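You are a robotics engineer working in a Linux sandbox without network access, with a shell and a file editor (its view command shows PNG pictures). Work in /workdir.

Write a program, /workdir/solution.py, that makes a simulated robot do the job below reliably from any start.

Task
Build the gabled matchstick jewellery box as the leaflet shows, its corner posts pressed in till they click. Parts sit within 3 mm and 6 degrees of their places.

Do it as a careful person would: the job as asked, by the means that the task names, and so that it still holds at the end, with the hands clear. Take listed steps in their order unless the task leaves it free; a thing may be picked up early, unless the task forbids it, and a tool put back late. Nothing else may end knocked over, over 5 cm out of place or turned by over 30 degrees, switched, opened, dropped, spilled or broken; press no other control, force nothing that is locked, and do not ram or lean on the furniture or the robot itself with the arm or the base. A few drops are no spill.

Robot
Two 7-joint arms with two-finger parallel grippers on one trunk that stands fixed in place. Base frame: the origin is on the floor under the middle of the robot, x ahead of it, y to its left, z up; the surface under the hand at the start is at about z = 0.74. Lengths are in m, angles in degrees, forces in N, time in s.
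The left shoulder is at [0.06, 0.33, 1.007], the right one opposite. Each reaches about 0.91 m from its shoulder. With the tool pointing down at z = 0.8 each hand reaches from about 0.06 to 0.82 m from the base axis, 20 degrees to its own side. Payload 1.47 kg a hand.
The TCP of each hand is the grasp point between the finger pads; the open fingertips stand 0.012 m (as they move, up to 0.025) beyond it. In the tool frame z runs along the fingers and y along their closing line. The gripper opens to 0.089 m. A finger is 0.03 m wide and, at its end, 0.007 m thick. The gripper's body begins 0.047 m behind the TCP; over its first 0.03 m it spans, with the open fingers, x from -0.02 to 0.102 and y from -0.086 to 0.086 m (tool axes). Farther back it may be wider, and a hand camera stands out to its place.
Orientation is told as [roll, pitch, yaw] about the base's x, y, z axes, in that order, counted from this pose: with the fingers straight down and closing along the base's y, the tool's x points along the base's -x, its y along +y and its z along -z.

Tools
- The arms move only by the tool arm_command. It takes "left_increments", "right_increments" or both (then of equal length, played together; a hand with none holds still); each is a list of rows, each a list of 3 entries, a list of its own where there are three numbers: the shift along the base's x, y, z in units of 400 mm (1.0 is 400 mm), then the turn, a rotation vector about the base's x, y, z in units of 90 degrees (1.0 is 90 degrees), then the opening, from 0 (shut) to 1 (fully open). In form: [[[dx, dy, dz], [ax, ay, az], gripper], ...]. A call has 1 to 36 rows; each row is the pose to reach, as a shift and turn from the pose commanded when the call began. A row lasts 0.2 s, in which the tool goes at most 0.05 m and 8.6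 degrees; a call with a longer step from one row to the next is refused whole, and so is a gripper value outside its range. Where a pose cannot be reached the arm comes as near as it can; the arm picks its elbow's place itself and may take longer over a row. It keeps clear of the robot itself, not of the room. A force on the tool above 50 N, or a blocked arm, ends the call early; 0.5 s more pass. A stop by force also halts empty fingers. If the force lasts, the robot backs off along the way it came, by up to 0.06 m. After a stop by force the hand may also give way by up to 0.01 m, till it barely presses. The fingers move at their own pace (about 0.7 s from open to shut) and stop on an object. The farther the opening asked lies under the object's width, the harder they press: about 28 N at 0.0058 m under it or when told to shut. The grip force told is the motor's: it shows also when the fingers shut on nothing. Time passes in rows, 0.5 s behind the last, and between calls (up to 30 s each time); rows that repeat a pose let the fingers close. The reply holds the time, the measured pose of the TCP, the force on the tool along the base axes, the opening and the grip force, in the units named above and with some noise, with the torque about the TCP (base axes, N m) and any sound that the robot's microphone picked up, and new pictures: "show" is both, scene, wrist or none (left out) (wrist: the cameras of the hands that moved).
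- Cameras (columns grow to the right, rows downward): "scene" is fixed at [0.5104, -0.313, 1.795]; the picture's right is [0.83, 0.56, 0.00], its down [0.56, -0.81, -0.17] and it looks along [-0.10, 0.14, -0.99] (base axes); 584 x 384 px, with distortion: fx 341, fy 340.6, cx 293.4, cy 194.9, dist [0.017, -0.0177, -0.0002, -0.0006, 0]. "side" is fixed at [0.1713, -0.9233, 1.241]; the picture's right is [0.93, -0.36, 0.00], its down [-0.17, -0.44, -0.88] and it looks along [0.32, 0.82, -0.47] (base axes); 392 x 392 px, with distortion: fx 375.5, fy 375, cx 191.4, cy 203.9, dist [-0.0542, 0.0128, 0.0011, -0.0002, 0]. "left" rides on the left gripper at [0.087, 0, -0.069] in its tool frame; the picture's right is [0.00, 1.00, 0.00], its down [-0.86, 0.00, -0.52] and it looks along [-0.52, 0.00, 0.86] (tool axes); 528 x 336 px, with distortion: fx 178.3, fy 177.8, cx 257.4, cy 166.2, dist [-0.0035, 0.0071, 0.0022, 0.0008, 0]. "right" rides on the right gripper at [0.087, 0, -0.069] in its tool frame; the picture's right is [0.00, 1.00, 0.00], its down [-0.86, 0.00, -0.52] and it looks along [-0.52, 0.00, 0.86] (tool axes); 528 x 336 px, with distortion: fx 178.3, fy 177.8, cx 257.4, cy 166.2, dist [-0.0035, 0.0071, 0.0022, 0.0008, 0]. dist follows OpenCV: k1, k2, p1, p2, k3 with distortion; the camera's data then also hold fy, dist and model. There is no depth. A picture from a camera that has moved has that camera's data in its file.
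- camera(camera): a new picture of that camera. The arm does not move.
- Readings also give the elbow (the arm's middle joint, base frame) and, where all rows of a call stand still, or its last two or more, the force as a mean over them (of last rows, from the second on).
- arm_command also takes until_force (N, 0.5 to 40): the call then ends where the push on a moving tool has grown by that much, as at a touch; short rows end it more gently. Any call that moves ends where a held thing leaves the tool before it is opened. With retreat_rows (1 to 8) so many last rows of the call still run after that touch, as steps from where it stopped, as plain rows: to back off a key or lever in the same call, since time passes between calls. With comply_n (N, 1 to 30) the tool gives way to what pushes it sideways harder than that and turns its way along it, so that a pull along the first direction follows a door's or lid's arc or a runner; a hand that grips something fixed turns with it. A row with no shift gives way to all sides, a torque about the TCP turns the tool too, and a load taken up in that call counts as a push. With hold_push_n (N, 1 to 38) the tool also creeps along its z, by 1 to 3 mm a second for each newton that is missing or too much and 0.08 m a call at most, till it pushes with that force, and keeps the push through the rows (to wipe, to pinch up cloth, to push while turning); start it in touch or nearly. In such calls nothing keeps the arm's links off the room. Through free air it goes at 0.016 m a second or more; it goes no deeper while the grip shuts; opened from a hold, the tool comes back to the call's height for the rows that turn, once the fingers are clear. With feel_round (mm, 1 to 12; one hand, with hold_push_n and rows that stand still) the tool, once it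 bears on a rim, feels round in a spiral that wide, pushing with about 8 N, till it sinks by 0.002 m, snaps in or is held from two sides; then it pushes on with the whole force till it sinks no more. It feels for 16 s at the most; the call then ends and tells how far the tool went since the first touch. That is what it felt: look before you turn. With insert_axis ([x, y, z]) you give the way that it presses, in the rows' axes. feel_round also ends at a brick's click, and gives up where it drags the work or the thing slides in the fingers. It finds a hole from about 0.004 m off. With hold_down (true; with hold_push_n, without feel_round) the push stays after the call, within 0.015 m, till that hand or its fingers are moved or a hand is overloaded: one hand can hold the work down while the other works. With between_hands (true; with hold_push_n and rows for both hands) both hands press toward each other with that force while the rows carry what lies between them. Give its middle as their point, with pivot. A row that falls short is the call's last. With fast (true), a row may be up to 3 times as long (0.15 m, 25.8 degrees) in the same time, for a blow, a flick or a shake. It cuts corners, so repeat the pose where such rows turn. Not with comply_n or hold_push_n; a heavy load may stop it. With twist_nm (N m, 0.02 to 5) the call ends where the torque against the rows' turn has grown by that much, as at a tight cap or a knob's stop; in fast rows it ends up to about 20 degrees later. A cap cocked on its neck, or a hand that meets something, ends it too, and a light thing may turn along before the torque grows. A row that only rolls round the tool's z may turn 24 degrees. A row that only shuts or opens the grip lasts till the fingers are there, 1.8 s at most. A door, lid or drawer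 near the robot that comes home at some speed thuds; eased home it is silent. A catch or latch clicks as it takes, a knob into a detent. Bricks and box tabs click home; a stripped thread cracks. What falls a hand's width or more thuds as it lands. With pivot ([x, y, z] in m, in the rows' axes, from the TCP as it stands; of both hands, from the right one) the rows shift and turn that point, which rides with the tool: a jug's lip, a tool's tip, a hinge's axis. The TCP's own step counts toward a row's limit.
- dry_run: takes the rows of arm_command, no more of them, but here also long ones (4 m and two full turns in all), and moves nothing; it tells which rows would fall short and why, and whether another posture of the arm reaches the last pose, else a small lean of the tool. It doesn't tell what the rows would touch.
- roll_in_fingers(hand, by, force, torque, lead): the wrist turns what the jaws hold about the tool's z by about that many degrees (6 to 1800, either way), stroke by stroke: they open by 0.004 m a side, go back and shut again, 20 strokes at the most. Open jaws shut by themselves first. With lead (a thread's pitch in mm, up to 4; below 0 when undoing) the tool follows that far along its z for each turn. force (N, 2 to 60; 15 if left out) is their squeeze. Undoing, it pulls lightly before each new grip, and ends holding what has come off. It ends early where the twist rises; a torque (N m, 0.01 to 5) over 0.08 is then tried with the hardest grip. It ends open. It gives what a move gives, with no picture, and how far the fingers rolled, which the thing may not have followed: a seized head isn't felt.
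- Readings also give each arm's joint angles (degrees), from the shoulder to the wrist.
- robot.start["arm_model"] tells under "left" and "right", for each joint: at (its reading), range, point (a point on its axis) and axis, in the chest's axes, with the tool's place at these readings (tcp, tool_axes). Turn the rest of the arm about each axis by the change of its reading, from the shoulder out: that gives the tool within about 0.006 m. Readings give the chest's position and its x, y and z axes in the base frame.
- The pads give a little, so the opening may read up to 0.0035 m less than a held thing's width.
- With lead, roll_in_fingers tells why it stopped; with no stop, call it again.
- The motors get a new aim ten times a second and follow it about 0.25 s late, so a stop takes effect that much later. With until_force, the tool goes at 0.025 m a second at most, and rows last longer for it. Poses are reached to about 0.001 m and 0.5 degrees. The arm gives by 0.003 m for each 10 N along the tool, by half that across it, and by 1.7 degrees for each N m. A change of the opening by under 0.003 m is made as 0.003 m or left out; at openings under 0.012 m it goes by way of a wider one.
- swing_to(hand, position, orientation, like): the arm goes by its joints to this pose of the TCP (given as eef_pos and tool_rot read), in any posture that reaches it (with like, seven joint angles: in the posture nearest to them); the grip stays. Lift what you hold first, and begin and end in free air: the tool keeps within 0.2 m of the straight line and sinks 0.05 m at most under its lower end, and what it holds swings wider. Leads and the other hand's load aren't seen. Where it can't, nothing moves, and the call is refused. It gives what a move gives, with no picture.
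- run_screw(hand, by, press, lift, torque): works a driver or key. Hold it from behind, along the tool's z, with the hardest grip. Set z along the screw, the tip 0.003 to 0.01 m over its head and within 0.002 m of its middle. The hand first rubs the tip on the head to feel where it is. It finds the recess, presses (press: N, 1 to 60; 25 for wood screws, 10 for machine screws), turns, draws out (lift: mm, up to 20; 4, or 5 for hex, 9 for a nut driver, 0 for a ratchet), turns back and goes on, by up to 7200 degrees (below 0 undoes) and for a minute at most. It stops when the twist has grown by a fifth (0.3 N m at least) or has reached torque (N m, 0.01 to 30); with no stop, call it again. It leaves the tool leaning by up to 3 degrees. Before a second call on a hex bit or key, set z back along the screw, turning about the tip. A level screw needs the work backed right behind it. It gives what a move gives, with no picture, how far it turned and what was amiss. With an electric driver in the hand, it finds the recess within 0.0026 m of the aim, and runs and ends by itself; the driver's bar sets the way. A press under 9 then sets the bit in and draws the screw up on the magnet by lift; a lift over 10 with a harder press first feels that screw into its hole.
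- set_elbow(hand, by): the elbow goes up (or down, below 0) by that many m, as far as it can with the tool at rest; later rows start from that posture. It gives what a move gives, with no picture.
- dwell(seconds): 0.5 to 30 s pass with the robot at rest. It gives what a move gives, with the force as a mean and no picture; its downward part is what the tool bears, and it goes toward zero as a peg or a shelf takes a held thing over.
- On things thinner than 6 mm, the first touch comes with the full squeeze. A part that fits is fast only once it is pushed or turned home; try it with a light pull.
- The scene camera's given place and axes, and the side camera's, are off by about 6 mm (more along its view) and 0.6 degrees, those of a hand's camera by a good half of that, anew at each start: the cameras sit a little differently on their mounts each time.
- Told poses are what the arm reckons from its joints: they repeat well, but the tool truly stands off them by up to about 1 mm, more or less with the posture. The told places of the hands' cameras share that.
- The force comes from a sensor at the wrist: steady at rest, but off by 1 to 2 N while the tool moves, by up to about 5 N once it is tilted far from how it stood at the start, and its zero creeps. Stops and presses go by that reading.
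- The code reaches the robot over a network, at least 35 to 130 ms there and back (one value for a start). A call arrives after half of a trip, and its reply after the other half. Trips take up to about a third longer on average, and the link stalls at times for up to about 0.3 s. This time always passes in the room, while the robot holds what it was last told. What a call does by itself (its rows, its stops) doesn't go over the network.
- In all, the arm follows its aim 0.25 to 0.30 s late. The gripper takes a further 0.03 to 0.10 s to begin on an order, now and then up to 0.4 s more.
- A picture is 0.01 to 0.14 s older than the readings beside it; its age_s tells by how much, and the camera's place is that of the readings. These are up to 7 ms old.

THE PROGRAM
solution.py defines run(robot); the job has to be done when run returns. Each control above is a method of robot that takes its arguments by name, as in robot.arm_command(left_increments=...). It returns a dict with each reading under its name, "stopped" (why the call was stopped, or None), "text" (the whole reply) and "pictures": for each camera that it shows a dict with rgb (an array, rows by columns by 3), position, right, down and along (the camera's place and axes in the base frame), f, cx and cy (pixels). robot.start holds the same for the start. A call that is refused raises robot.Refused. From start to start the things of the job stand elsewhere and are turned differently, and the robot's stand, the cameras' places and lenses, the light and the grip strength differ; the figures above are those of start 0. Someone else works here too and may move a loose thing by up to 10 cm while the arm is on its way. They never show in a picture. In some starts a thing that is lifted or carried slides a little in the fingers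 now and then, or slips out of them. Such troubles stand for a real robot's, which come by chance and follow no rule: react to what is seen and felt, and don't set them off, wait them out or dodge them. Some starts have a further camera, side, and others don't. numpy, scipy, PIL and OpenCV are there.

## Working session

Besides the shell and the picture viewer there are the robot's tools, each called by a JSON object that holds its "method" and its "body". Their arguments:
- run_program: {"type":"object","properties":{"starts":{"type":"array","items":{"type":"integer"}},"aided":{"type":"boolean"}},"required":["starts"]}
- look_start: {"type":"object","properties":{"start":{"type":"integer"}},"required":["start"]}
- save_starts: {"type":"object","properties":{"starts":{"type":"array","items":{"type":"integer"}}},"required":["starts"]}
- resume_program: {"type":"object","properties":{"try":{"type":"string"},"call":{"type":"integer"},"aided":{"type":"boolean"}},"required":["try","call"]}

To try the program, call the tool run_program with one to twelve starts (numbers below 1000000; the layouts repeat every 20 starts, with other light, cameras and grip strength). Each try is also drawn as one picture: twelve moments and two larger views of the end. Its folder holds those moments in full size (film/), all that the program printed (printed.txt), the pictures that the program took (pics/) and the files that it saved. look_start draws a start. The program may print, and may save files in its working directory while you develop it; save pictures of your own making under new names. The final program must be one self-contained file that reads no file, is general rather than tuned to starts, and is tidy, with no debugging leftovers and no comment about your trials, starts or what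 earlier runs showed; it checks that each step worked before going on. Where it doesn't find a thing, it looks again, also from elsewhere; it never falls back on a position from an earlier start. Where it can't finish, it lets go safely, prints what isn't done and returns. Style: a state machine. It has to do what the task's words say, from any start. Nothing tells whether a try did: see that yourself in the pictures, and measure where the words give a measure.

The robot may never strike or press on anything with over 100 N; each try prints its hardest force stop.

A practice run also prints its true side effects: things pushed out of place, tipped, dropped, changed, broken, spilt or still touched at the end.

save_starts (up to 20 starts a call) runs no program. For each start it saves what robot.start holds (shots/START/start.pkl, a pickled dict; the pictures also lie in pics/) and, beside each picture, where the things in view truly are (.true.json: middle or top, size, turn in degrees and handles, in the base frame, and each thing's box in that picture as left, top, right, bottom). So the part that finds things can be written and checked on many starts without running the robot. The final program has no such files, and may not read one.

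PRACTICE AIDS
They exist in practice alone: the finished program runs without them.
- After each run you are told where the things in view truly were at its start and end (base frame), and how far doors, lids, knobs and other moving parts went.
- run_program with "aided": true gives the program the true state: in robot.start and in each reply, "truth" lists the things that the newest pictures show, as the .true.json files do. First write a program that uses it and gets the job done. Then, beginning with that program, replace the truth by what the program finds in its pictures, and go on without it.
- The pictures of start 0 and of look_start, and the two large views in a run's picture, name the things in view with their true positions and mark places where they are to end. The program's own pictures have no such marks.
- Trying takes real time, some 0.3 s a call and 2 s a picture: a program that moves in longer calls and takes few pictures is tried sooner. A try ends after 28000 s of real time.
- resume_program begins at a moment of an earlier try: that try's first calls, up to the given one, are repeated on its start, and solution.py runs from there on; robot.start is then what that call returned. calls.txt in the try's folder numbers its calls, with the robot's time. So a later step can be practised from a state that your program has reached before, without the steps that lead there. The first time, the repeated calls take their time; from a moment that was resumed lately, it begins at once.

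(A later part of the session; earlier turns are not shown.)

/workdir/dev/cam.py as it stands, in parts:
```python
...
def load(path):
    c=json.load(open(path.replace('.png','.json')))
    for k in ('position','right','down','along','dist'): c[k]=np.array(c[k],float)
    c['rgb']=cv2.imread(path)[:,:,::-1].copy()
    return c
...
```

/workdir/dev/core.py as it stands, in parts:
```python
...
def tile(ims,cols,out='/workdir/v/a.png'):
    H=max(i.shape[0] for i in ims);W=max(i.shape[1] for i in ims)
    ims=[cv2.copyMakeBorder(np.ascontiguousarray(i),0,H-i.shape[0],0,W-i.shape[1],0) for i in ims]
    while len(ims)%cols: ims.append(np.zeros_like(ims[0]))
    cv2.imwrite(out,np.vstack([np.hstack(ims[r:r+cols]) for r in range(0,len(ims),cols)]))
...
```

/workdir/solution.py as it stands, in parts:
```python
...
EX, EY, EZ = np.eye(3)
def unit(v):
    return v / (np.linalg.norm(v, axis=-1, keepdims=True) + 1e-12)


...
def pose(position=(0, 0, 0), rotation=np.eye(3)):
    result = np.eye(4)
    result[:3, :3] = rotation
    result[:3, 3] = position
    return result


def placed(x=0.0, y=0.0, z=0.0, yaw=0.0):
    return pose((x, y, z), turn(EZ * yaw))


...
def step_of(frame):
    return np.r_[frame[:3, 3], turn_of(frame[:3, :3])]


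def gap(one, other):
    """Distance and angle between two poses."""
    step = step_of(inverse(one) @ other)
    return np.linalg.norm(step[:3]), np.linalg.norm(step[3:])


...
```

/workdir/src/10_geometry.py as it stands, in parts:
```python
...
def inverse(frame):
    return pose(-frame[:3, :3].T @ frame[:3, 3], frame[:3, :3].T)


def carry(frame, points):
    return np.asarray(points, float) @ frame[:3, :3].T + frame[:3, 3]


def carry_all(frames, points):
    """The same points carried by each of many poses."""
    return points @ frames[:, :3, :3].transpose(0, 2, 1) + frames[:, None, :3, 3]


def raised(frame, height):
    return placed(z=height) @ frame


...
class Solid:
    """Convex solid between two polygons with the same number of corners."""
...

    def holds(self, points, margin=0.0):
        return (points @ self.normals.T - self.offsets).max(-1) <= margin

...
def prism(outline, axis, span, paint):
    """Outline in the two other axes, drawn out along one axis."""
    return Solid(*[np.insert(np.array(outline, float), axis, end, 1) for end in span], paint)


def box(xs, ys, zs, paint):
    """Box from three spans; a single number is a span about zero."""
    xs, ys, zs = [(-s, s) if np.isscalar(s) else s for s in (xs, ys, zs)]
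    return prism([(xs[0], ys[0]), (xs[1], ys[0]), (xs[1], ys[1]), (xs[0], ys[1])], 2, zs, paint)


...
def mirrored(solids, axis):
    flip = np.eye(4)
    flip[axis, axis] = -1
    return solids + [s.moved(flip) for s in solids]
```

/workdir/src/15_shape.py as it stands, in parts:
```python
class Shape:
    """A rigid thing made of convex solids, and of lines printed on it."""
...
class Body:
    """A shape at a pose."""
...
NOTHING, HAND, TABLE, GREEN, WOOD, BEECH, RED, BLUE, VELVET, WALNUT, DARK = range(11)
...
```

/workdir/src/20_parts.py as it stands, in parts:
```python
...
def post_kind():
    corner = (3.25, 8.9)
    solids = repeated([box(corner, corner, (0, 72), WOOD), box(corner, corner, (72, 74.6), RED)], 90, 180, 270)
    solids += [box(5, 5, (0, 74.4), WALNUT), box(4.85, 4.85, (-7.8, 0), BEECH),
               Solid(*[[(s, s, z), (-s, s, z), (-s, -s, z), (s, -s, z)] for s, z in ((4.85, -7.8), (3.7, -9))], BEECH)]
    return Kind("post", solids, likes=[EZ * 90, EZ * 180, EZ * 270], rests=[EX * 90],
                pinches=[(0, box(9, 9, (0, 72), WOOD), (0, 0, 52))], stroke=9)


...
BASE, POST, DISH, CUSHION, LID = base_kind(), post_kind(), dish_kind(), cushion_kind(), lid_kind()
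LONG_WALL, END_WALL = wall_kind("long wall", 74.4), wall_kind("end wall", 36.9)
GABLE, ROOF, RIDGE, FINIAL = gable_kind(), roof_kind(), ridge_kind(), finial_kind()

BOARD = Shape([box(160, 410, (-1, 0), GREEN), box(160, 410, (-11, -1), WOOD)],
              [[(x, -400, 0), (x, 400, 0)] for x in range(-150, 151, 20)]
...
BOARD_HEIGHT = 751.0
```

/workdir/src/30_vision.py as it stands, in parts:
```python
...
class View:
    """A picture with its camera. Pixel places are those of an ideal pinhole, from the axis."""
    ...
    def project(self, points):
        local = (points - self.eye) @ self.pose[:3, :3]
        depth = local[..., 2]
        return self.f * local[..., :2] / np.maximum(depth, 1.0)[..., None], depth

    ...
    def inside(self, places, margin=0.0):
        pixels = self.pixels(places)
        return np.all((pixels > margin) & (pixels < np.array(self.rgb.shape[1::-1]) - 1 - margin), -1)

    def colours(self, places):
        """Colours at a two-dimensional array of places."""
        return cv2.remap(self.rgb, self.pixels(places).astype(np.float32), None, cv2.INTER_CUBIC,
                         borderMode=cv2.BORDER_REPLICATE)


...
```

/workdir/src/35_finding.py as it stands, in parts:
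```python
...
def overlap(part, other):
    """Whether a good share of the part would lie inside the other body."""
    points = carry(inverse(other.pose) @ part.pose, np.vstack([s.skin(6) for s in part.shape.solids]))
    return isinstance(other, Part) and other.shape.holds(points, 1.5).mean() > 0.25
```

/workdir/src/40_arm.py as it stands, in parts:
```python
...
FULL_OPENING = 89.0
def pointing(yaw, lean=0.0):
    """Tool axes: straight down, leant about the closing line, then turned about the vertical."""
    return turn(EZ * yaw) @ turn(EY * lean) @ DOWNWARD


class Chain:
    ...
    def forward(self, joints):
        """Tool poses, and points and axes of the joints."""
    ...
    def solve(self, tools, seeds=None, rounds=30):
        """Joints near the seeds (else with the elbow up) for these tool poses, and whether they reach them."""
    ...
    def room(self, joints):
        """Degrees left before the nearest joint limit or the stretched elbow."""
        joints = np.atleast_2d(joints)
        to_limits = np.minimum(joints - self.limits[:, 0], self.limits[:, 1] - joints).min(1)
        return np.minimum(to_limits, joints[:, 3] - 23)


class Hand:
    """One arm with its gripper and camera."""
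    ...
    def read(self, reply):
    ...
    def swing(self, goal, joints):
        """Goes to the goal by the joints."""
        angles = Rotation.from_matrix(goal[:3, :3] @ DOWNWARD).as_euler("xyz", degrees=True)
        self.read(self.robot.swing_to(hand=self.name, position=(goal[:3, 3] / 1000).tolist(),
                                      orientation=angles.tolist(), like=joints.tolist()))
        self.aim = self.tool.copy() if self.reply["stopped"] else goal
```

```bash
cd /workdir && cat src/40_arm.py dev/core.py dev/calib5.py dev/util.py dev/exp8.py
```

```text
# --------------------------------------------------------------------------
# The arms.
# --------------------------------------------------------------------------

DOWNWARD = np.diag([-1.0, 1.0, -1.0])
FULL_OPENING = 89.0


def pointing(yaw, lean=0.0):
    """Tool axes: straight down, leant about the closing line, then turned about the vertical."""
    return turn(EZ * yaw) @ turn(EY * lean) @ DOWNWARD


class Chain:
    """Kinematics of one arm, for many postures at once."""

    def __init__(self, start, name):
        model = start["arm_model"][name]
        chest = pose(np.array(start["chest position"]) * 1000, np.array(start["chest axes"]).T)
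        self.at = np.array(model["at"])
        self.limits = np.array(model["range"])
        self.points = carry(chest, np.array(model["point"]) * 1000)
        self.axes = unit(np.array(model["axis"]) @ chest[:3, :3].T)
        self.tool = chest @ pose(np.array(model["tcp"]) * 1000,
                                 Rotation.from_matrix(np.array(model["tool_axes"]).T).as_matrix())
        self.shoulder = self.points[0]

    def forward(self, joints):
        """Tool poses, and points and axes of the joints."""
        joints = np.atleast_2d(joints)
        turns = Rotation.from_rotvec(((joints - self.at)[..., None] * self.axes).reshape(-1, 3), degrees=True)
        links = np.tile(np.eye(4), (len(joints), 7, 1, 1))
        links[..., :3, :3] = turns.as_matrix().reshape(-1, 7, 3, 3)
        links[..., :3, 3] = self.points - np.einsum("njab,jb->nja", links[..., :3, :3], self.points)
        for j in range(1, 7):
            links[:, j] = links[:, j - 1] @ links[:, j]
        points = np.einsum("njab,jb->nja", links[..., :3, :3], self.points) + links[..., :3, 3]
        return links[:, 6] @ self.tool, points, np.einsum("njab,jb->nja", links[..., :3, :3], self.axes)

    def solve(self, tools, seeds=None, rounds=30):
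        """Joints near the seeds (else with the elbow up) for these tool poses, and whether they reach them."""
        tools = np.reshape(tools, (-1, 4, 4))
        if seeds is None:
            toward = tools[:, :3, 3] - 250 * tools[:, :3, 2] - self.shoulder
            joints = np.tile([0.0, 25.0, 0.0, 100.0, 0.0, 55.0, 0.0], (len(tools), 1))
            joints[:, 0] = np.degrees(np.arctan2(toward[:, 1], toward[:, 0])) * self.axes[0, 2]
            now, _, axes = self.forward(joints)
            side = np.cross(now[:, :3, 1], tools[:, :3, 1])
            joints[:, 6] = np.degrees(np.arctan2(np.sum(side * axes[:, 6], 1),
                                                 np.sum(now[:, :3, 1] * tools[:, :3, 1], 1)))
            freedom = np.array([1, 1, 0.05, 1, 1, 1, 1])
        else:
            joints = np.array(np.broadcast_to(seeds, (len(tools), 7)), float)
            freedom = np.ones(7)
        for _ in range(rounds):
            now, points, axes = self.forward(joints)
            missing = Rotation.from_matrix(tools[:, :3, :3] @ now[:, :3, :3].transpose(0, 2, 1)).as_rotvec()
            error = np.c_[tools[:, :3, 3] - now[:, :3, 3], 300 * missing]
            size = np.linalg.norm(error, axis=1)
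            if size.max() < 0.05:
                break
            slopes = np.concatenate([np.cross(axes, now[:, None, :3, 3] - points), 300 * axes], 2) * freedom[:, None]
            damped = slopes.transpose(0, 2, 1) @ slopes + 60 * np.eye(6)
            change = (slopes @ np.linalg.solve(damped, error[..., None]))[..., 0] * freedom
            joints += np.degrees(change * np.minimum(1, 0.35 / (np.abs(change).max(1, keepdims=True) + 1e-9)))
        if seeds is None:
            joints[:, 6] = (joints[:, 6] + 180) % 360 - 180
        return joints, size < 0.5

    def room(self, joints):
        """Degrees left before the nearest joint limit or the stretched elbow."""
        joints = np.atleast_2d(joints)
        to_limits = np.minimum(joints - self.limits[:, 0], self.limits[:, 1] - joints).min(1)
        return np.minimum(to_limits, joints[:, 3] - 23)


class Hand:
    """One arm with its gripper and camera."""

    def __init__(self, robot, name):
        self.robot, self.name = robot, name
        self.chain = Chain(robot.start, name)
        self.mount = np.eye(4)
        self.read(robot.start)
        self.aim = self.tool.copy()
        self.opening = self.width

    def read(self, reply):
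        def reading(key):
            return np.array(reply[f"{self.name}_{key}"], float)

        axes = Rotation.from_euler("xyz", reading("tool_rot"), degrees=True).as_matrix() @ DOWNWARD
        self.tool = pose(reading("eef_pos") * 1000, axes)
        self.joints = reading("joint angles")
        self.force = reading("contact_force")
        self.width = float(reading("width")) * 1000
        self.squeeze = float(reading("grasp_force"))
        self.reply = reply

    def glide(self, *goals, opening=None, stride=40.0, rest=0, **options):
        """Moves the tool straight through the goals; False if it was stopped or fell short."""
        if opening is not None:
            self.opening = float(np.clip(opening, 0, FULL_OPENING))
        path, here = [], self.aim
        for goal in goals or [self.aim]:
            shift, spin = goal[:3, 3] - here[:3, 3], turn_of(goal[:3, :3] @ here[:3, :3].T)
            count = max(int(np.ceil(max(np.linalg.norm(shift) / stride, np.linalg.norm(spin) / 8.0))), 1)
            path += [pose(here[:3, 3] + shift * s, turn(spin * s) @ here[:3, :3])
                     for s in np.arange(1, count + 1) / count]
            here = goal
        path += path[-1:] * rest
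        while path:
            spins = np.array([turn_of(p[:3, :3] @ self.aim[:3, :3].T) for p in path[:36]])
            wide = np.flatnonzero(np.linalg.norm(spins, axis=1) > 160)
            count = wide[0] if len(wide) else len(spins)
            rows = [[((p[:3, 3] - self.aim[:3, 3]) / 400).tolist(), (spin / 90).tolist(), self.opening / FULL_OPENING]
                    for p, spin in zip(path[:count], spins)]
            self.read(self.robot.arm_command(**{self.name + "_increments": rows}, **options))
            self.aim, path = path[count - 1], path[count:]
            if self.reply["stopped"] or "out of reach" in self.reply["text"]:
                self.aim = self.tool.copy()
                return False
        return True

    def swing(self, goal, joints):
        """Goes to the goal by the joints."""
        angles = Rotation.from_matrix(goal[:3, :3] @ DOWNWARD).as_euler("xyz", degrees=True)
        self.read(self.robot.swing_to(hand=self.name, position=(goal[:3, 3] / 1000).tolist(),
                                      orientation=angles.tolist(), like=joints.tolist()))
        self.aim = self.tool.copy() if self.reply["stopped"] else goal
import glob,json,sys,pickle,time
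for _f in ['00_head','10_geometry','15_shape','30_vision']:
    exec(compile(open(f'/workdir/src/{_f}.py').read(),_f,'exec'))
np.set_printoptions(precision=2,suppress=True,linewidth=170)
def loadpic(path):
    c=json.load(open(path.replace('.png','.json')))
    c['rgb']=cv2.imread(path)[:,:,::-1].copy()
    return c
def overlay(view,matches,scale=3,crop=None,found=True):
    im=cv2.resize(view.rgb.astype(np.uint8)[:,:,::-1],None,fx=scale,fy=scale,interpolation=cv2.INTER_CUBIC)
    for m in matches:
        if m['view'] is not view: continue
        r,_,P=misfit(m);pl=view.project(P)[0]
        a=(view.pixels(pl)+0.5)*scale-0.5;b=(view.pixels(pl-r[:,None]*m['normal'])+0.5)*scale-0.5
        for p,q,w,rr in zip(a,b,m['weight'],r):
            col=(255,0,255) if w<0.3 else (255,255,0) if abs(rr)<0.9 else (0,255,255)
            cv2.circle(im,tuple(np.round(p*16).astype(int)),16,col,-1,cv2.LINE_AA,4)
            if w>=0.3 and found: cv2.line(im,tuple(np.round(p*16).astype(int)),tuple(np.round(q*16).astype(int)),col,1,cv2.LINE_AA,4)
    if crop: im=im[int(crop[1]*scale):int(crop[3]*scale),int(crop[0]*scale):int(crop[2]*scale)]
    return im
def render(view,bodies,step=1):
    H,W=view.rgb.shape[:2]
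    u,v=np.meshgrid(np.arange(0,W,step),np.arange(0,H,step))
    K=np.array([[view.scale[0],0,view.centre[0]],[0,view.scale[1],view.centre[1]],[0,0,1]])
    pl=cv2.undistortPoints(np.c_[u.ravel(),v.ravel()].astype(float)[:,None],K,view.dist).reshape(u.shape+(2,))*view.f
    return draw(view,pl,bodies)[0].astype(np.uint8)[:,:,::-1]
def tile(ims,cols,out='/workdir/v/a.png'):
    H=max(i.shape[0] for i in ims);W=max(i.shape[1] for i in ims)
    ims=[cv2.copyMakeBorder(np.ascontiguousarray(i),0,H-i.shape[0],0,W-i.shape[1],0) for i in ims]
    while len(ims)%cols: ims.append(np.zeros_like(ims[0]))
    cv2.imwrite(out,np.vstack([np.hstack(ims[r:r+cols]) for r in range(0,len(ims),cols)]))
def unproj(view,uv):
    K=np.array([[view.scale[0],0,view.centre[0]],[0,view.scale[1],view.centre[1]],[0,0,1]])
    return cv2.undistortPoints(np.array(uv,float).reshape(-1,1,2),K,view.dist).reshape(-1,2)*view.f
def onplane(view,uv,axis,val):
    d=view.rays(unproj(view,uv));return view.eye+d*((val-view.eye[axis])/d[:,axis])[:,None]
def tri(obs):
    A=np.zeros((3,3));b=np.zeros(3)
    for v,uv in obs:
        d=unit(v.rays(unproj(v,uv))[0]);M=np.eye(3)-np.outer(d,d);A+=M;b+=M@v.eye
    return np.linalg.solve(A,b)
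def ortho(view,frame,xr,yr,res):
    xs=np.arange(xr[0],xr[1],res);ys=np.arange(yr[1],yr[0],-res)
    X,Y=np.meshgrid(xs,ys);P=carry(frame,np.stack([X,Y,0*X],-1))
    im=np.clip(view.colours(view.project(P)[0]),0,255).astype(np.uint8)[:,:,::-1].copy()
    st=5 if res<0.12 else 10 if res<0.3 else 20
    for x in np.arange(np.ceil(xr[0]/st)*st,xr[1],st):
        c=int(round((x-xr[0])/res));cv2.line(im,(c,0),(c,8),(255,255,0));cv2.putText(im,'%d'%x,(c-8,20),0,0.35,(255,255,0),1)
        for y in np.arange(np.ceil(yr[0]/st)*st,yr[1],st): cv2.circle(im,(c,int(round((yr[1]-y)/res))),1,(255,255,0),-1)
    for y in np.arange(np.ceil(yr[0]/st)*st,yr[1],st):
        r=int(round((yr[1]-y)/res));cv2.line(im,(0,r),(8,r),(255,255,0));cv2.putText(im,'%d'%y,(10,r+4),0,0.35,(255,255,0),1)
    return im
exec(open('/workdir/dev/core.py').read())
def board_shape():
    lines=[[(x,-400,0),(x,400,0)] for x in range(-150,151,20)]+[[(-150,y,0),(150,y,0)] for y in range(-400,401,20)]
    return Shape([box(160,410,(-1,0),GREEN),box(160,410,(-11,-1),WOOD)],lines,8.0)
table=Body('table',Shape([box((300,1100),(-800,600),(700,740),TABLE)]),np.eye(4))
HANDS=Shape([box((-16,16),(44,54),(-40,13),HAND),box((-16,16),(-54,-44),(-40,13),HAND),box((-20,20),(-90,90),(-80,-25),HAND)])
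MOUNT=pose((87,0,-69),np.column_stack([(0,1,0),unit(np.array([-0.8562,0,-0.5166])),unit(np.array([-0.5166,0,0.8562]))]))
def calibrate(files,c=(497.5,-125),verbose=True,extra=[]):
    board=Body('board',board_shape(),placed(c[0],c[1],751))
    views=[View(loadpic(f)) for f in files]
    for v in views: v.hands=[Body('hand',HANDS,v.told@inverse(MOUNT))]
    um=Unknown(views,[3,3,3,0.4,0.4,0.4]);ub=Unknown([board],[2,2,0.3,0.02,0.02,0.1])
    per=[Unknown([v],[0.3,0.3,0.3,0.03,0.03,0.03]) for v in views]
    ms=fit(views,[board],[table,board]+extra,[um,ub],(12,8,5))
    ms=fit(views,[board],[table,board]+extra,[um,ub]+per,(3,2,2))
    if verbose:
        print('mount',um.step,um.error,'board',step_of(board.pose),support(ms,board))
        for v,u,f in zip(views,per,files):
            m=[m for m in ms if m['view'] is v][0];r=misfit(m)[0];g=m['weight']>0.3
            print(f[-13:],u.step,len(r),g.sum(),'med %.2f'%np.median(np.abs(r[g])))
    return views,ms,board
if __name__=='__main__':
    d='runs/005_start0/pics/'
    out={}
    for h in ('right','left'):
        files=sorted(glob.glob(d+f'*_{h}.png'))[1:]
        t=time.time();views,ms,board=calibrate(files);print(time.time()-t)
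        for f,v in zip(files,views): out[int(f.split('/')[-1][:3])]=inverse(board.pose)@v.pose
        if h=='right': tile([overlay(views[i],ms,1.6) for i in (0,5,7,11)],2)
    pickle.dump(out,open('dev/poses5.pkl','wb'))


np.set_printoptions(precision=2,suppress=True,linewidth=170)
import time
def say(h,tag,full=False):
    extra=[l for l in h.reply['text'].split('\n') if not any(k in l for k in ('_eef_pos','_tool_rot','_contact_force','_moment','_width','_grasp_force','_joint angles','_elbow','chest ','clock:','joints allow'))]
    print(tag,'t=%.1f'%h.reply['clock'],'pos',h.tool[:3,3],'err',step_of(inverse(h.aim)@h.tool),'F',h.force,'w %.1f sq %.1f'%(h.width,h.squeeze),h.joints if full else '',h.reply['stopped'] or '',extra or '')
def sw(h,g):
    q,ok=h.chain.solve(g);print('  ik',q[0],ok,h.chain.room(q));h.swing(g,q[0]);say(h,'swing',True)
def P(x,y,z,yaw,lean=0): return pose((x,y,z),pointing(yaw,lean))
def shot(robot,*hs):
    for h in hs: robot.camera(camera=h.name)
def up(h,dz): return pose((0,0,dz))@h.aim
def run(robot):
    import pickle
    L=Hand(robot,'left');R=Hand(robot,'right')
    sw(L,P(330,520,1070,215));sw(R,P(330,-520,1070,145))
    out={'scene':robot.camera(camera='scene')}
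    t=[t for t in out['scene']['truth'] if t['name']=='corner post']
    t=t or [t for t in robot.start['truth'] if t['name']=='corner post']
    c=np.array(t[0]['centre'])*1000+[124,-370,0]
    for H,s in ((L,1),(R,-1)):
        for x,y,yaw,lean in ((-110,350,180,-20),(90,330,180,-31),(60,110,180+s*-70,-25),(-90,110,180+s*50,-25)):
            Rm=pointing(yaw,lean);g=pose(np.array([c[0]+x,c[1]+s*y,1020])-Rm@np.array([87,0,-69]),Rm)
            try: sw(H,g);out[H.name,x,y]=robot.camera(camera=H.name)
            except robot.Refused as e: print(e)
        sw(H,P(330,s*520,1070,180+s*35))
```

View /workdir/start0/pics/000_scene.png

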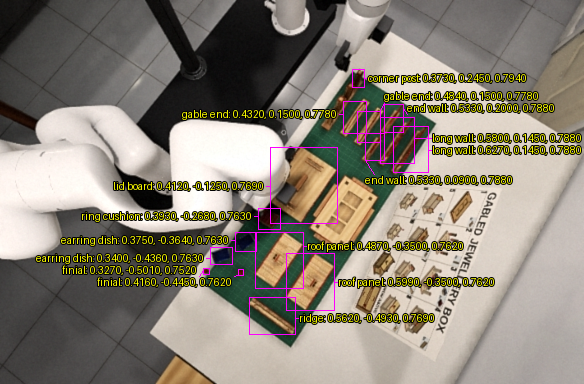

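```bash
cd /workdir && ls runs/005_start0/pics | head -80 | tr '\n' ' ' && cat runs/011_start0/printed.txt | head -40 && python -c "
import json;d=json.load(open('shots/0/pics/000_scene.true.json'));print(type(d));
for t in (d if isinstance(d,list) else d.get('things',d)): print(t)"; ls shots/0 shots/0/pics
```

```text
000_left.json 000_left.png 000_right.json 000_right.png 000_scene.json 000_scene.png 000_side.json 000_side.png 010_right.json 010_right.png 015_right.json 015_right.png 020_right.json 020_right.png 025_right.json 025_right.png 031_right.json 031_right.png 036_right.json 036_right.png 041_right.json 041_right.png 047_right.json 047_right.png 053_right.json 053_right.png 058_right.json 058_right.png 063_right.json 063_right.png 067_right.json 067_right.png 072_right.json 072_right.png 078_left.json 078_left.png 083_left.json 083_left.png 089_left.json 089_left.png 095_left.json 095_left.png 100_left.json 100_left.png 104_left.json 104_left.png 109_left.json 109_left.png 115_left.json 115_left.png   ik [-11.62 -25.11   0.   135.7   -0.    69.4  -11.64] [ True] [45.3]
swing t=3.5 pos [ 400.3  400.3 1000.4] err [ 0.3 -0.3 -0.4 -0.2 -0.   0.1] F [-0.1 -0.1  0. ] w 88.9 sq 0.0 [-10.9 -25.   -0.8 135.6  -0.2  69.5 -11.6]  
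  ik [  5.03 -26.38  -0.   136.67   0.01  69.7    5.05] [ True] [44.33]
swing t=7.1 pos [ 399.9 -300.6 1000.1] err [-0.1  0.6 -0.1  0.   0.2 -0.1] F [ 0.1  0.1 -0.1] w 88.9 sq 0.0 [  5.2 -26.4  -0.2 136.7  -0.2  69.6   5. ]  
[0.412, -0.125, 0.769]
[0.412, -0.125, 0.769]
[0.412, -0.125, 0.769]
[0.412, -0.125, 0.769]
[0.412, -0.125, 0.769]
[0.412, -0.125, 0.769]
[0.412, -0.125, 0.769]
[0.412, -0.125, 0.769]
shut t=19.5 pos [ 412.  -125.1  795.2] err [-0.1  0.  -0.2  0.   0.  -0. ] F [-0.2 -0.3 -0.2] w 14.0 sq 28.3   ['left_mean force: [0.01, 0.04, -0.22]', 'right_mean force: [-0.22, -0.12, 0.05]']
  ik [  21.6    12.56    0.1   132.21  113.45   86.08 -147.51] [ True] [27.49]
swing t=26.3 pos [ 450.2  -63.3 1026.1] err [-0.24 -0.2   0.2   0.01  0.1  -0.11] F [ 2.6 -0.8 -0.9] w 88.9 sq 0.1 [  19.4   12.7    2.3  132.1  113.3   85.8 -147.6]  
[ 449.9  -129.5  1144.3   127.45  127.01   -0.11]
[ 450.2  -129.9  1144.1  -179.8     0.16   -0.16]
[ 450.2  -170.3  1119.4   -87.33  -87.13  -55.83]
[ 450.6  -152.9  1138.3  -110.55 -110.17  -29.73]
  ik [-11.62 -25.11   0.   135.7   -0.    69.4  -11.64] [ True] [45.3]
swing t=42.6 pos [ 400.1  400.1 1000.2] err [ 0.1 -0.1 -0.2  0.1  0.1  0.1] F [ 0.   0.  -0.4] w 88.9 sq 0.1 [-12.  -25.2   0.3 135.7   0.1  69.3 -11.9]  
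<class 'dict'>
{'name': 'ring cushion', 'centre': [0.393, -0.268, 0.763], 'size': [0.044, 0.05, 0.024], 'yaw': 94.0, 'tilt': 0, 'foot_top_z': [0.751, 0.774], 'box': [258, 208, 280, 229]}
{'name': 'earring dish', 'centre': [0.375, -0.364, 0.763], 'size': [0.034, 0.05, 0.024], 'yaw': -22.0, 'tilt': 0, 'foot_top_z': [0.751, 0.775], 'box': [235, 232, 256, 251]}
{'name': 'earring dish', 'centre': [0.34, -0.436, 0.763], 'size': [0.034, 0.05, 0.024], 'yaw': 144.0, 'tilt': 0, 'foot_top_z': [0.751, 0.775], 'box': [210, 247, 232, 264]}
{'name': 'long wall', 'centre': [0.627, 0.145, 0.788], 'size': [0.149, 0.005, 0.075], 'yaw': -90.0, 'tilt': 0, 'foot_top_z': [0.751, 0.826], 'box': [393, 126, 428, 172]}
{'name': 'long wall', 'centre': [0.58, 0.145, 0.788], 'size': [0.149, 0.005, 0.075], 'yaw': -90.0, 'tilt': 0, 'foot_top_z': [0.751, 0.826], 'box': [380, 117, 414, 163]}
{'name': 'end wall', 'centre': [0.533, 0.2, 0.788], 'size': [0.074, 0.005, 0.075], 'yaw': -90.0, 'tilt': 0, 'foot_top_z': [0.751, 0.826], 'box': [384, 104, 403, 132]}
{'name': 'end wall', 'centre': [0.533, 0.09, 0.788], 'size': [0.074, 0.005, 0.075], 'yaw': -90.0, 'tilt': 0, 'foot_top_z': [0.751, 0.826], 'box': [365, 133, 384, 160]}
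{'name': 'lid board', 'centre': [0.412, -0.125, 0.769], 'size': [0.196, 0.136, 0.037], 'yaw': -90.0, 'tilt': 0, 'foot_top_z': [0.751, 0.788], 'box': [270, 147, 337, 223]}
{'name': 'gable end', 'centre': [0.432, 0.15, 0.778], 'size': [0.127, 0.009, 0.054], 'yaw': -90.0, 'tilt': 0, 'foot_top_z': [0.751, 0.805], 'box': [343, 101, 366, 133]}
{'name': 'gable end', 'centre': [0.484, 0.15, 0.778], 'size': [0.127, 0.009, 0.054], 'yaw': 90.0, 'tilt': 0, 'foot_top_z': [0.751, 0.805], 'box': [357, 111, 380, 142]}
{'name': 'roof panel', 'centre': [0.487, -0.35, 0.762], 'size': [0.149, 0.073, 0.022], 'yaw': -90.0, 'tilt': 0, 'foot_top_z': [0.751, 0.773], 'box': [255, 232, 303, 288]}
{'name': 'roof panel', 'centre': [0.599, -0.35, 0.762], 'size': [0.149, 0.073, 0.022], 'yaw': 90.0, 'tilt': 0, 'foot_top_z': [0.751, 0.773], 'box': [286, 253, 334, 310]}
{'name': 'ridge', 'centre': [0.562, -0.493, 0.769], 'size': [0.148, 0.024, 0.035], 'yaw': 0.0, 'tilt': 0, 'foot_top_z': [0.751, 0.786], 'box': [249, 297, 295, 334]}
{'name': 'finial', 'centre': [0.327, -0.501, 0.752], 'size': [0.016, 0.016, 0.023], 'yaw': -144.0, 'tilt': 0, 'foot_top_z': [0.74, 0.763], 'box': [203, 268, 209, 274]}
{'name': 'finial', 'centre': [0.416, -0.445, 0.762], 'size': [0.016, 0.016, 0.023], 'yaw': -168.0, 'tilt': 0, 'foot_top_z': [0.751, 0.774], 'box': [238, 269, 243, 275]}
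{'name': 'corner post', 'centre': [0.373, 0.245, 0.794], 'size': [0.018, 0.018, 0.084], 'yaw': -90.0, 'tilt': 0, 'foot_top_z': [0.752, 0.836], 'box': [352, 69, 364, 87]}
shots/0:
pics
start.pkl

shots/0/pics:
000_left.json
000_left.png
000_left.true.json
000_right.json
000_right.png
000_right.true.json
000_scene.json
000_scene.png
000_scene.true.json
000_side.json
000_side.png
000_side.true.json
```

```bash
cd /workdir && cat > src/00_head.py <<'EOF'
import functools
import itertools

import cv2
import numpy as np
from scipy import ndimage
from scipy.spatial import ConvexHull
from scipy.spatial.transform import Rotation


EOF
python - <<'EOF'
import re
s=open('/workdir/src/40_arm.py').read()
s=s.replace('''class Chain:
''','''class Gripper(Shape):
    """The gripper at one opening, in the tool's frame."""

    def __init__(self, width):
        half = width / 2
        self.tip = tip = np.sqrt(55 ** 2 - (half - 9) ** 2) - 30
        link = np.array([(4, -40), (13, -22), (48, -66), (48, -80), (4, -62)]) + (half, tip)
        fingers = mirrored([box(16, (half, half + 7), (tip - 8, tip), HAND),
                            box(16, (half, half + 13), (tip - 40, tip - 8), HAND)], 1)
        palm = [[(x, y, z), (-x, y, z), (-x, -y, z), (x, -y, z)] for x, y, z in ((20, 50, -47), (38, 55, -85))]
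        bulk = mirrored([prism(link, 0, (-12, 12), HAND)], 1)
        bulk += [Solid(*palm, HAND), box(38, 55, (-150, -85), HAND), box((-58, -35), 15, (-122, -80), HAND)]
        camera = prism([(37, -130), (37, -114), (80, -62), (108, -76), (100, -100)], 1, (-14, 14), HAND)
        super().__init__(fingers + bulk + [camera])
        self.from_camera = Shape(fingers + bulk)
        self.fingers = np.vstack([s.skin(5) for s in fingers])
        self.bulk = np.vstack([s.skin(12) for s in bulk + [camera]])


@functools.cache
def gripper_at(width):
    return Gripper(width)


def gripper(width):
    return gripper_at(round(float(np.clip(width, 0, FULL_OPENING))))


class Chain:
''')
s=s.replace('''        return np.minimum(to_limits, joints[:, 3] - 23)
''','''        return np.minimum(to_limits, joints[:, 3] - 23)

    def balls(self, joints, width):
        """Centres and radii of balls that enclose the gripper and, in the last twelve, the arm."""
        tools, points, _ = self.forward(joints)
        solids = gripper(width).solids
        links = [np.linspace(points[:, a], points[:, b], 4, axis=1) for a, b in ((1, 3), (3, 5), (5, 6))]
        return (np.concatenate([carry_all(tools, np.array([s.middle for s in solids]))] + links, 1),
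                np.r_[[s.radius for s in solids], [90] * 6, 80, 75, 75, 65, 55, 50])
''')
s=s.replace('''        self.opening = self.width

''','''        self.opening = self.width
        self.camera = inverse(self.tool) @ View(robot.start["pictures"][name]).told
        self.side = np.sign(self.chain.shoulder[1])
        self.load = None

''')
open('/workdir/src/40_arm.py','w').write(s)
EOF
cat > src/45_space.py <<'EOF'


# --------------------------------------------------------------------------
# Free space.
# --------------------------------------------------------------------------

class Relief:
    """Heights of the things on the table, on a grid of 1 mm."""

    SIZE = np.array([1000, 1400])

    def __init__(self, bodies, centre):
        self.origin = centre[:2] - self.SIZE // 2
        self.heights = np.full(self.SIZE, centre[2] - 11, np.float32)
        self.widened = {}
        for body in bodies:
            for solid in body.shape.solids:
                corners = carry(body.pose, solid.corners)[:, :2] - self.origin
                first, last = np.clip([corners.min(0), corners.max(0) + 2], 0, self.SIZE).astype(int)
                patch = self.heights[first[0]:last[0], first[1]:last[1]]
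                xs, ys = [self.origin[k] + np.arange(first[k], last[k]) for k in (0, 1)]
                patch[:] = np.maximum(patch, solid.tops(body.pose, xs, ys))

    def headroom(self, points, margin):
        """How far each point is above everything that lies within the margin beside it."""
        if margin not in self.widened:
            form = cv2.MORPH_ELLIPSE if margin < 10 else cv2.MORPH_RECT
            self.widened[margin] = cv2.dilate(self.heights, cv2.getStructuringElement(form, (2 * margin + 1,) * 2))
        index = np.clip((points[..., :2] - self.origin + 0.5).astype(np.int32), 0, self.SIZE - 1)
        return points[..., 2] - self.widened[margin][index[..., 0], index[..., 1]]

    def under(self, frames, points, margin):
        """The least headroom of a set of points, at each of many poses."""
        chunks = np.array_split(frames, 1 + len(frames) * len(points) // 300000)
        return np.concatenate([self.headroom(carry_all(chunk, points), margin).min(1) for chunk in chunks])

    def under_arm(self, chain, joints):
        centres, radii = chain.balls(joints, 0)
        return (self.headroom(centres[:, -12:], 45) - radii[-12:]).min(1)


def apart(one, other):
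    """The least gap between an arm's balls, in each of its postures, and the other arm's in all of theirs."""
    centres = other[0].reshape(-1, 3)
    distances = np.linalg.norm(one[0][:, :, None] - centres, axis=-1)
    return (distances - one[1][:, None] - np.tile(other[1], len(other[0]))).min((1, 2))


def route(hand, other, relief, goal, joints):
    """Poses and postures, over the things and clear of the other arm, between which the arm can swing."""
    chain = hand.chain
    outline = [gripper(hand.width).fingers[::4], gripper(hand.width).bulk]
    if hand.load:
        outline.append(carry(hand.in_hand, hand.load.shape.skin))
    outline = np.vstack(outline)
    obstacle = other.chain.balls(other.joints, other.width)
    ends, seeds = np.array([hand.tool, goal]), np.array([hand.joints, joints])
    needed = np.maximum(14 - relief.under(ends, outline, 12), 0)
    lifts = sorted(itertools.product((0, 25, 50, 80, 120, 170), repeat=3), key=lambda h: h[0] + h[1] + 1.5 * h[2])
    lifts = np.array(lifts) + np.r_[needed, 0]
    tops = [np.array([raised(end, h) for h in lifts[:, k]]) for k, end in enumerate(ends)]
    (first, leaves), (last, arrives) = [chain.solve(top, seed) for top, seed in zip(tops, seeds)]
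    halfway = np.array([raised(tool, h) for tool, h in zip(chain.forward((first + last) / 2)[0], lifts[:, 2])])
    middle, passes = chain.solve(halfway, (first + last) / 2)
    for k in np.flatnonzero(leaves & arrives & passes):
        stops = [first[k], middle[k], last[k]]
        path = np.vstack([np.linspace(a, b, int(np.abs(b - a).max() / 1.5) + 2) for a, b in zip(stops, stops[1:])])
        whole = np.vstack([np.linspace(seeds[0], first[k], 4)[1:], path[::3], np.linspace(last[k], seeds[1], 4)])
        if (chain.room(np.array(stops)).min() > 0 and relief.under(chain.forward(path)[0], outline, 12).min() > 10
                and relief.under_arm(chain, path).min() > 0
                and apart(chain.balls(whole, hand.width), obstacle).min() > 0):
            direct = lifts[k, 2] == 0 and np.abs(last[k] - first[k]).max() < 70
            return [(tops[0][k], first[k])] + [(halfway[k], middle[k])] * (not direct) + [(tops[1][k], last[k])]
    return None
EOF
python - <<'EOF'
s=open('/workdir/src/15_shape.py').read()
s=s.replace('''    def holds(self, points, margin=0.0):
        """Which''','''    @functools.cached_property
    def skin(self):
        return np.vstack([s.skin(7) for s in self.solids])

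    def holds(self, points, margin=0.0):
        """Which''')
s=s.rstrip()+'\n'
open('/workdir/src/15_shape.py','w').write(s)
s=open('/workdir/src/35_finding.py').read()
s=s.replace("np.vstack([s.skin(6) for s in part.shape.solids])","part.shape.skin")
open('/workdir/src/35_finding.py','w').write(s)
s=open('/workdir/src/10_geometry.py').read()
open('/workdir/src/10_geometry.py','w').write(s.rstrip()+'\n\n\n')
EOF
python - <<'EOF'
import pickle
d=pickle.load(open('/workdir/shots/0/start.pkl','rb'))
print(d.keys()); print(d['pictures'].keys(), d['pictures']['left'].keys())
print(d['text'][:1500])
EOF
```

```text
dict_keys(['stopped', 'text', 'clock', 'left_eef_pos', 'left_tool_rot', 'left_contact_force', 'left_moment', 'left_width', 'left_grasp_force', 'left_joint angles', 'left_elbow', 'right_eef_pos', 'right_tool_rot', 'right_contact_force', 'right_moment', 'right_width', 'right_grasp_force', 'right_joint angles', 'right_elbow', 'chest position', 'chest axes', 'pictures', 'arm_model'])
dict_keys(['scene', 'right', 'left', 'side']) dict_keys(['position', 'right', 'down', 'along', 'f', 'cx', 'cy', 'fy', 'dist', 'model', 'age_s', 'rgb'])
clock: 0.0
left_eef_pos: [0.3674, 0.1346, 1.0916]
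left_tool_rot: [0.0, 0.0, 0.0]
left_contact_force: [0.0, 0.0, 0.0]
left_moment: [0.0, 0.0, 0.0]
left_width: 0.0889
left_grasp_force: 0.0
left_joint angles: [61.1, -24.1, -22.4, 117.9, -9.0, 84.6, -138.7]
left_elbow: [0.041, 0.4059, 1.294]
right_eef_pos: [0.3989, -0.2357, 1.095]
right_tool_rot: [0.0, -0.1, 0.2]
right_contact_force: [0.0, 0.0, 0.0]
right_moment: [0.0, 0.0, 0.0]
right_width: 0.0889
right_grasp_force: 0.0
right_joint angles: [77.3, -37.8, -42.5, 118.1, -24.5, 91.4, -139.5]
right_elbow: [0.0618, -0.483, 1.2621]
chest position: [0.0001, -0.0001, 1.0071]
chest axes: [[1.0, 0.0004, 0.0], [-0.0004, 1.0, 0.0], [0.0, 0.0, 1.0]]
```

```bash
cd /workdir && python - <<'EOF'
s=open('/workdir/src/45_space.py').read()
s=s.replace('''    SIZE = np.array([1000, 1400])

    def __init__(self, bodies, centre):
        self.origin = centre[:2] - self.SIZE // 2
        self.heights = np.full(self.SIZE, centre[2] - 11, np.float32)
''','''    ORIGIN, SIZE = np.array([100, -750]), np.array([1000, 1500])

    def __init__(self, bodies):
        self.heights = np.full(self.SIZE, TABLE_HEIGHT, np.float32)
''').replace('self.origin','self.ORIGIN')
s=s.replace('''    outline = [gripper(hand.width).fingers[::4], gripper(hand.width).bulk]
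    if hand.load:
        outline.append(carry(hand.in_hand, hand.load.shape.skin))
    outline = np.vstack(outline)
''','''    outline = hand.outline()
''')
open('/workdir/src/45_space.py','w').write(s)
s=open('/workdir/src/40_arm.py').read()
s=s.replace('''    def glide(self''','''    def outline(self):
        """Points on the gripper and on what it holds, in the tool's frame."""
        points = [gripper(self.width).fingers[::4], gripper(self.width).bulk]
        if self.load:
            points.append(carry(self.in_hand, self.load.shape.skin))
        return np.vstack(points)

    def glide(self''')
s=s.replace("        self.load = None\n","        self.load = self.in_hand = None\n")
open('/workdir/src/40_arm.py','w').write(s)
s=open('/workdir/src/20_parts.py').read()
i=s.index('BOARD = Shape')
s=s[:i]+'''TABLE_HEIGHT, BOARD_HEIGHT = 740.0, 751.0
PLAIN_BOARD = Shape([box(160, 410, (-1, 0), GREEN), box(160, 410, (-11, -1), WOOD)], spacing=8.0)
BOARD = Shape(PLAIN_BOARD.solids, [[(x, -400, 0), (x, 400, 0)] for x in range(-150, 151, 20)]
              + [[(-150, y, 0), (150, y, 0)] for y in range(-400, 401, 20)], spacing=8.0)
TABLE_TOP = Shape([box((-200, 600), 620, (-40, -11), TABLE)])
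LEAFLET_SPACE = Shape([prism([(190, 0), (190, 20), (330, 260), (480, 260), (480, 0)], 1, (-400, 400), NOTHING)])
UNSEEN_SPACE = Shape([box(220, 480, (0, 100), NOTHING)])


'''
s=s.replace('''pinches=[(0, box(9, 9, (0, 72), WOOD), (0, 0, 52))], stroke=9)''','''pinches=[(0, box(9, 9, (0, 72), WOOD), (0, 0, 52))], stroke=9,
                rack=Shape([box(14.3, 26, (-10, 0), BEECH)]))''')
open('/workdir/src/20_parts.py','w').write(s)
EOF
cat > src/50_world.py <<'EOF'


# --------------------------------------------------------------------------
# What the robot knows of its table, and how it looks and moves about there.
# --------------------------------------------------------------------------

class Hitch(Exception):
    """A step did not go as planned."""


KIT = ((BASE, 1), (LID, 1), (ROOF, 2), (LONG_WALL, 2), (END_WALL, 2), (GABLE, 2), (POST, 4), (RIDGE, 1),
       (CUSHION, 1), (DISH, 2), (FINIAL, 2))


def green_patch(views):
    """The pose of the board from the green of its mat, or None if that is not all in view."""
    cell = 4
    grid = np.moveaxis(np.mgrid[100:1100:cell, -800:800:cell, BOARD_HEIGHT:BOARD_HEIGHT + 1], 0, -1)[:, :, 0]
    green = np.zeros(grid.shape[:2], bool)
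    for view in views:
        places, depth = view.project(grid)
        r, g, b = np.moveaxis(view.colours(places), -1, 0)
        green |= (depth > 0) & view.inside(places) & (g > 1.25 * r + 4) & (g > 1.05 * b)
    green = ndimage.binary_opening(green)
    labels, count = ndimage.label(ndimage.binary_dilation(green, iterations=5))
    if not count:
        return None
    largest = green & (labels == np.bincount(labels[green]).argmax())
    centre, size, yaw = cv2.minAreaRect(grid[largest][:, :2].astype(np.float32))
    if np.abs(np.sort(size) - (320, 820)).max() > 35:
        return None
    return placed(*centre, BOARD_HEIGHT, (yaw + 90 * (size[0] > size[1]) + 90) % 180 - 90)


class World:
    def __init__(self, robot):
        self.robot = robot
        self.hands = [Hand(robot, "left"), Hand(robot, "right")]
        self.board = self.table = None
        self.racks, self.built, self.loose = [], [], []

    @property
    def scene(self):
        return [self.table, self.board] + self.racks + self.built + self.loose if self.board else []

    def other(self, hand):
        return self.hands[hand is self.hands[0]]

    def relief(self, without=None, spaces=()):
        bodies = [body for body in self.scene[1:] if body is not without]
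        if self.board:
            bodies += [Body(space, self.board.pose) for space in (LEAFLET_SPACE, *spaces)]
        return Relief(bodies)

    def picture(self, camera):
        reply = self.robot.camera(camera=camera)
        for hand in self.hands:
            hand.read(reply)
        mounts = {hand.name: hand.mount for hand in self.hands}
        view = View(reply["pictures"][camera], mounts.get(camera, np.eye(4)))
        view.hands = [Body(gripper(hand.width).from_camera if hand.name == camera else gripper(hand.width), hand.tool)
                      for hand in self.hands]
        return view

    def travel(self, hand, goal, joints, relief):
        """Lifts the hand, swings it over and lowers it to the goal; False if there is no such way."""
        stops = route(hand, self.other(hand), relief, goal, joints)
        if stops is None:
            return False
        if gap(stops[0][0], hand.tool)[0] > 3 and not hand.glide(stops[0][0]):
            raise Hitch(f"the {hand.name} hand could not rise")
        for stop in stops[1:]:
            try:
                hand.swing(*stop)
            except self.robot.Refused:
                return False
            if hand.reply["stopped"]:
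                raise Hitch(f"the {hand.name} hand was stopped on its way")
        if gap(goal, hand.aim)[0] > 1 and not hand.glide(goal):
            raise Hitch(f"the {hand.name} hand could not come down")
        return True

    def take_up(self, hand, tools, relief, beside=None):
        """Goes to the first of these tool poses that is free and within reach."""
        other = self.other(hand)
        obstacle = other.chain.balls(other.joints if beside is None else beside, other.width)
        tools = tools[relief.under(tools, hand.outline(), 12) > 14]
        for batch in np.split(tools, range(40, len(tools), 40))[:8] if len(tools) else ():
            joints, good = hand.chain.solve(batch)
            good &= (hand.chain.room(joints) > 6) & (relief.under_arm(hand.chain, joints) > 0)
            good &= apart(hand.chain.balls(joints, hand.width), obstacle) > 5
            if any(self.travel(hand, batch[k], joints[k], relief) for k in np.flatnonzero(good)[:3]):
                return True
        return False

    def park(self, hand):
        spots = np.array([pose((x, hand.side * 540, 1070), pointing(180 + hand.side * 35)) for x in (300, 360)])
        if gap(hand.tool, spots[0])[0] > 70 and not self.take_up(hand, spots, self.relief()):
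            raise Hitch(f"the {hand.name} hand found no way aside")

    def look_down(self, hand, spot, yaw, height, relief):
        """A view from straight above a spot, or from as near to that as the arm gets."""
        inward = unit((hand.chain.shoulder - spot) * (1, 1, 0))
        options = sorted(itertools.product((0, 40, 80, 130, 200), (0, 50, 100), (0, 25, -25, 50, -50, 90, -90)),
                         key=lambda o: o[0] + o[1] + abs(o[2]))
        tools = []
        for back, rise, swerve in options:
            axes = pointing(yaw + swerve, 31)
            tools.append(pose(spot + inward * back + EZ * (height + rise) - axes @ hand.camera[:3, 3], axes))
        return self.picture(hand.name) if self.take_up(hand, np.array(tools), relief) else None

    def find_board(self):
        for hand in self.hands:
            self.park(hand)
        views = [self.picture("scene")]
        frame = green_patch(views)
        for hand in self.hands:
            if frame is None:
                views.append(self.look_down(hand, np.array([500, hand.side * 200, BOARD_HEIGHT]), 180, 450, self.relief()))
                self.park(hand)
                frame = green_patch([view for view in views if view])
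        if frame is None:
            raise Hitch("the board was not found")
        self.board, self.table = Body(PLAIN_BOARD, frame), Body(TABLE_TOP, frame)

    def tour(self, shift=0):
        """Views of the whole board, by hand."""
        relief = self.relief(spaces=[UNSEEN_SPACE])
        views = {}
        for hand in self.hands:
            self.park(self.other(hand))
            stations = ((-130, 390, 20), (80, 330, -10), (70, 110, -70), (-120, 150, 60))
            taken = [self.look_down(hand, carry(self.board.pose, (x + shift, hand.side * (y - shift), 0)),
                                    180 + hand.side * yaw, 255, relief) for x, y, yaw in stations]
            views[hand] = [view for view in taken if view]
        self.park(hand)
        return views
EOF
cat > dev/exp8.py <<'EOF'
def run(robot):
    import pickle
    w=World(robot)
    t=time.time()
    w.find_board();print('board',step_of(w.board.pose),time.time()-t)
    views=w.tour()
    print(time.time()-t,w.hands[0].reply['clock'])
    for h,vs in views.items():
        for v in vs: print(h.name,carry(inverse(w.board.pose),v.eye))
    dump={h.name:[dict(told=v.told,rgb=v.rgb.astype(np.uint8),f=v.f,scale=v.scale,centre=v.centre,dist=v.dist,tools=[b.pose for b in v.hands]) for v in vs] for h,vs in views.items()}
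    start={k:v for k,v in robot.start.items()}
    pickle.dump(dict(views=dump,board=w.board.pose,start=start),open('survey.pkl','wb'))
EOF
cat > build.sh <<'EOF'
#!/bin/bash
# usage: build.sh [extra dev files]
cd /workdir; cat src/*.py "$@" > solution.py; python -m py_compile solution.py && wc -l solution.py
EOF
chmod +x build.sh; ./build.sh dev/util.py dev/exp8.py; python - <<'EOF'
import time;t=time.time()
exec(open('/workdir/solution.py').read())
print(time.time()-t)
import pickle
for s in range(0,20,5):
    d=pickle.load(open(f'/workdir/shots/{s}/start.pkl','rb'))
    class R: start=d
    h=Hand(R,'left');print(step_of(h.camera), green_patch([View(d['pictures']['scene'])]))
EOF
```

```text
1166 solution.py
0.6655919551849365
[ 86.6   -0.2  -68.9  -24.29 -24.36  87.53] None
[ 87.1   -0.12 -69.2  -24.41 -24.31  87.49] None
[ 86.18  -0.35 -69.15 -24.44 -24.46  87.68] [[  1.    -0.01   0.   542.66]
 [  0.01   1.     0.    38.64]
 [  0.     0.     1.   751.  ]
 [  0.     0.     0.     1.  ]]
[ 86.88  -0.2  -68.95 -24.32 -24.34  87.56] [[  1.   0.   0. 602.]
 [  0.   1.   0. -82.]
 [  0.   0.   1. 751.]
 [  0.   0.   0.   1.]]
```

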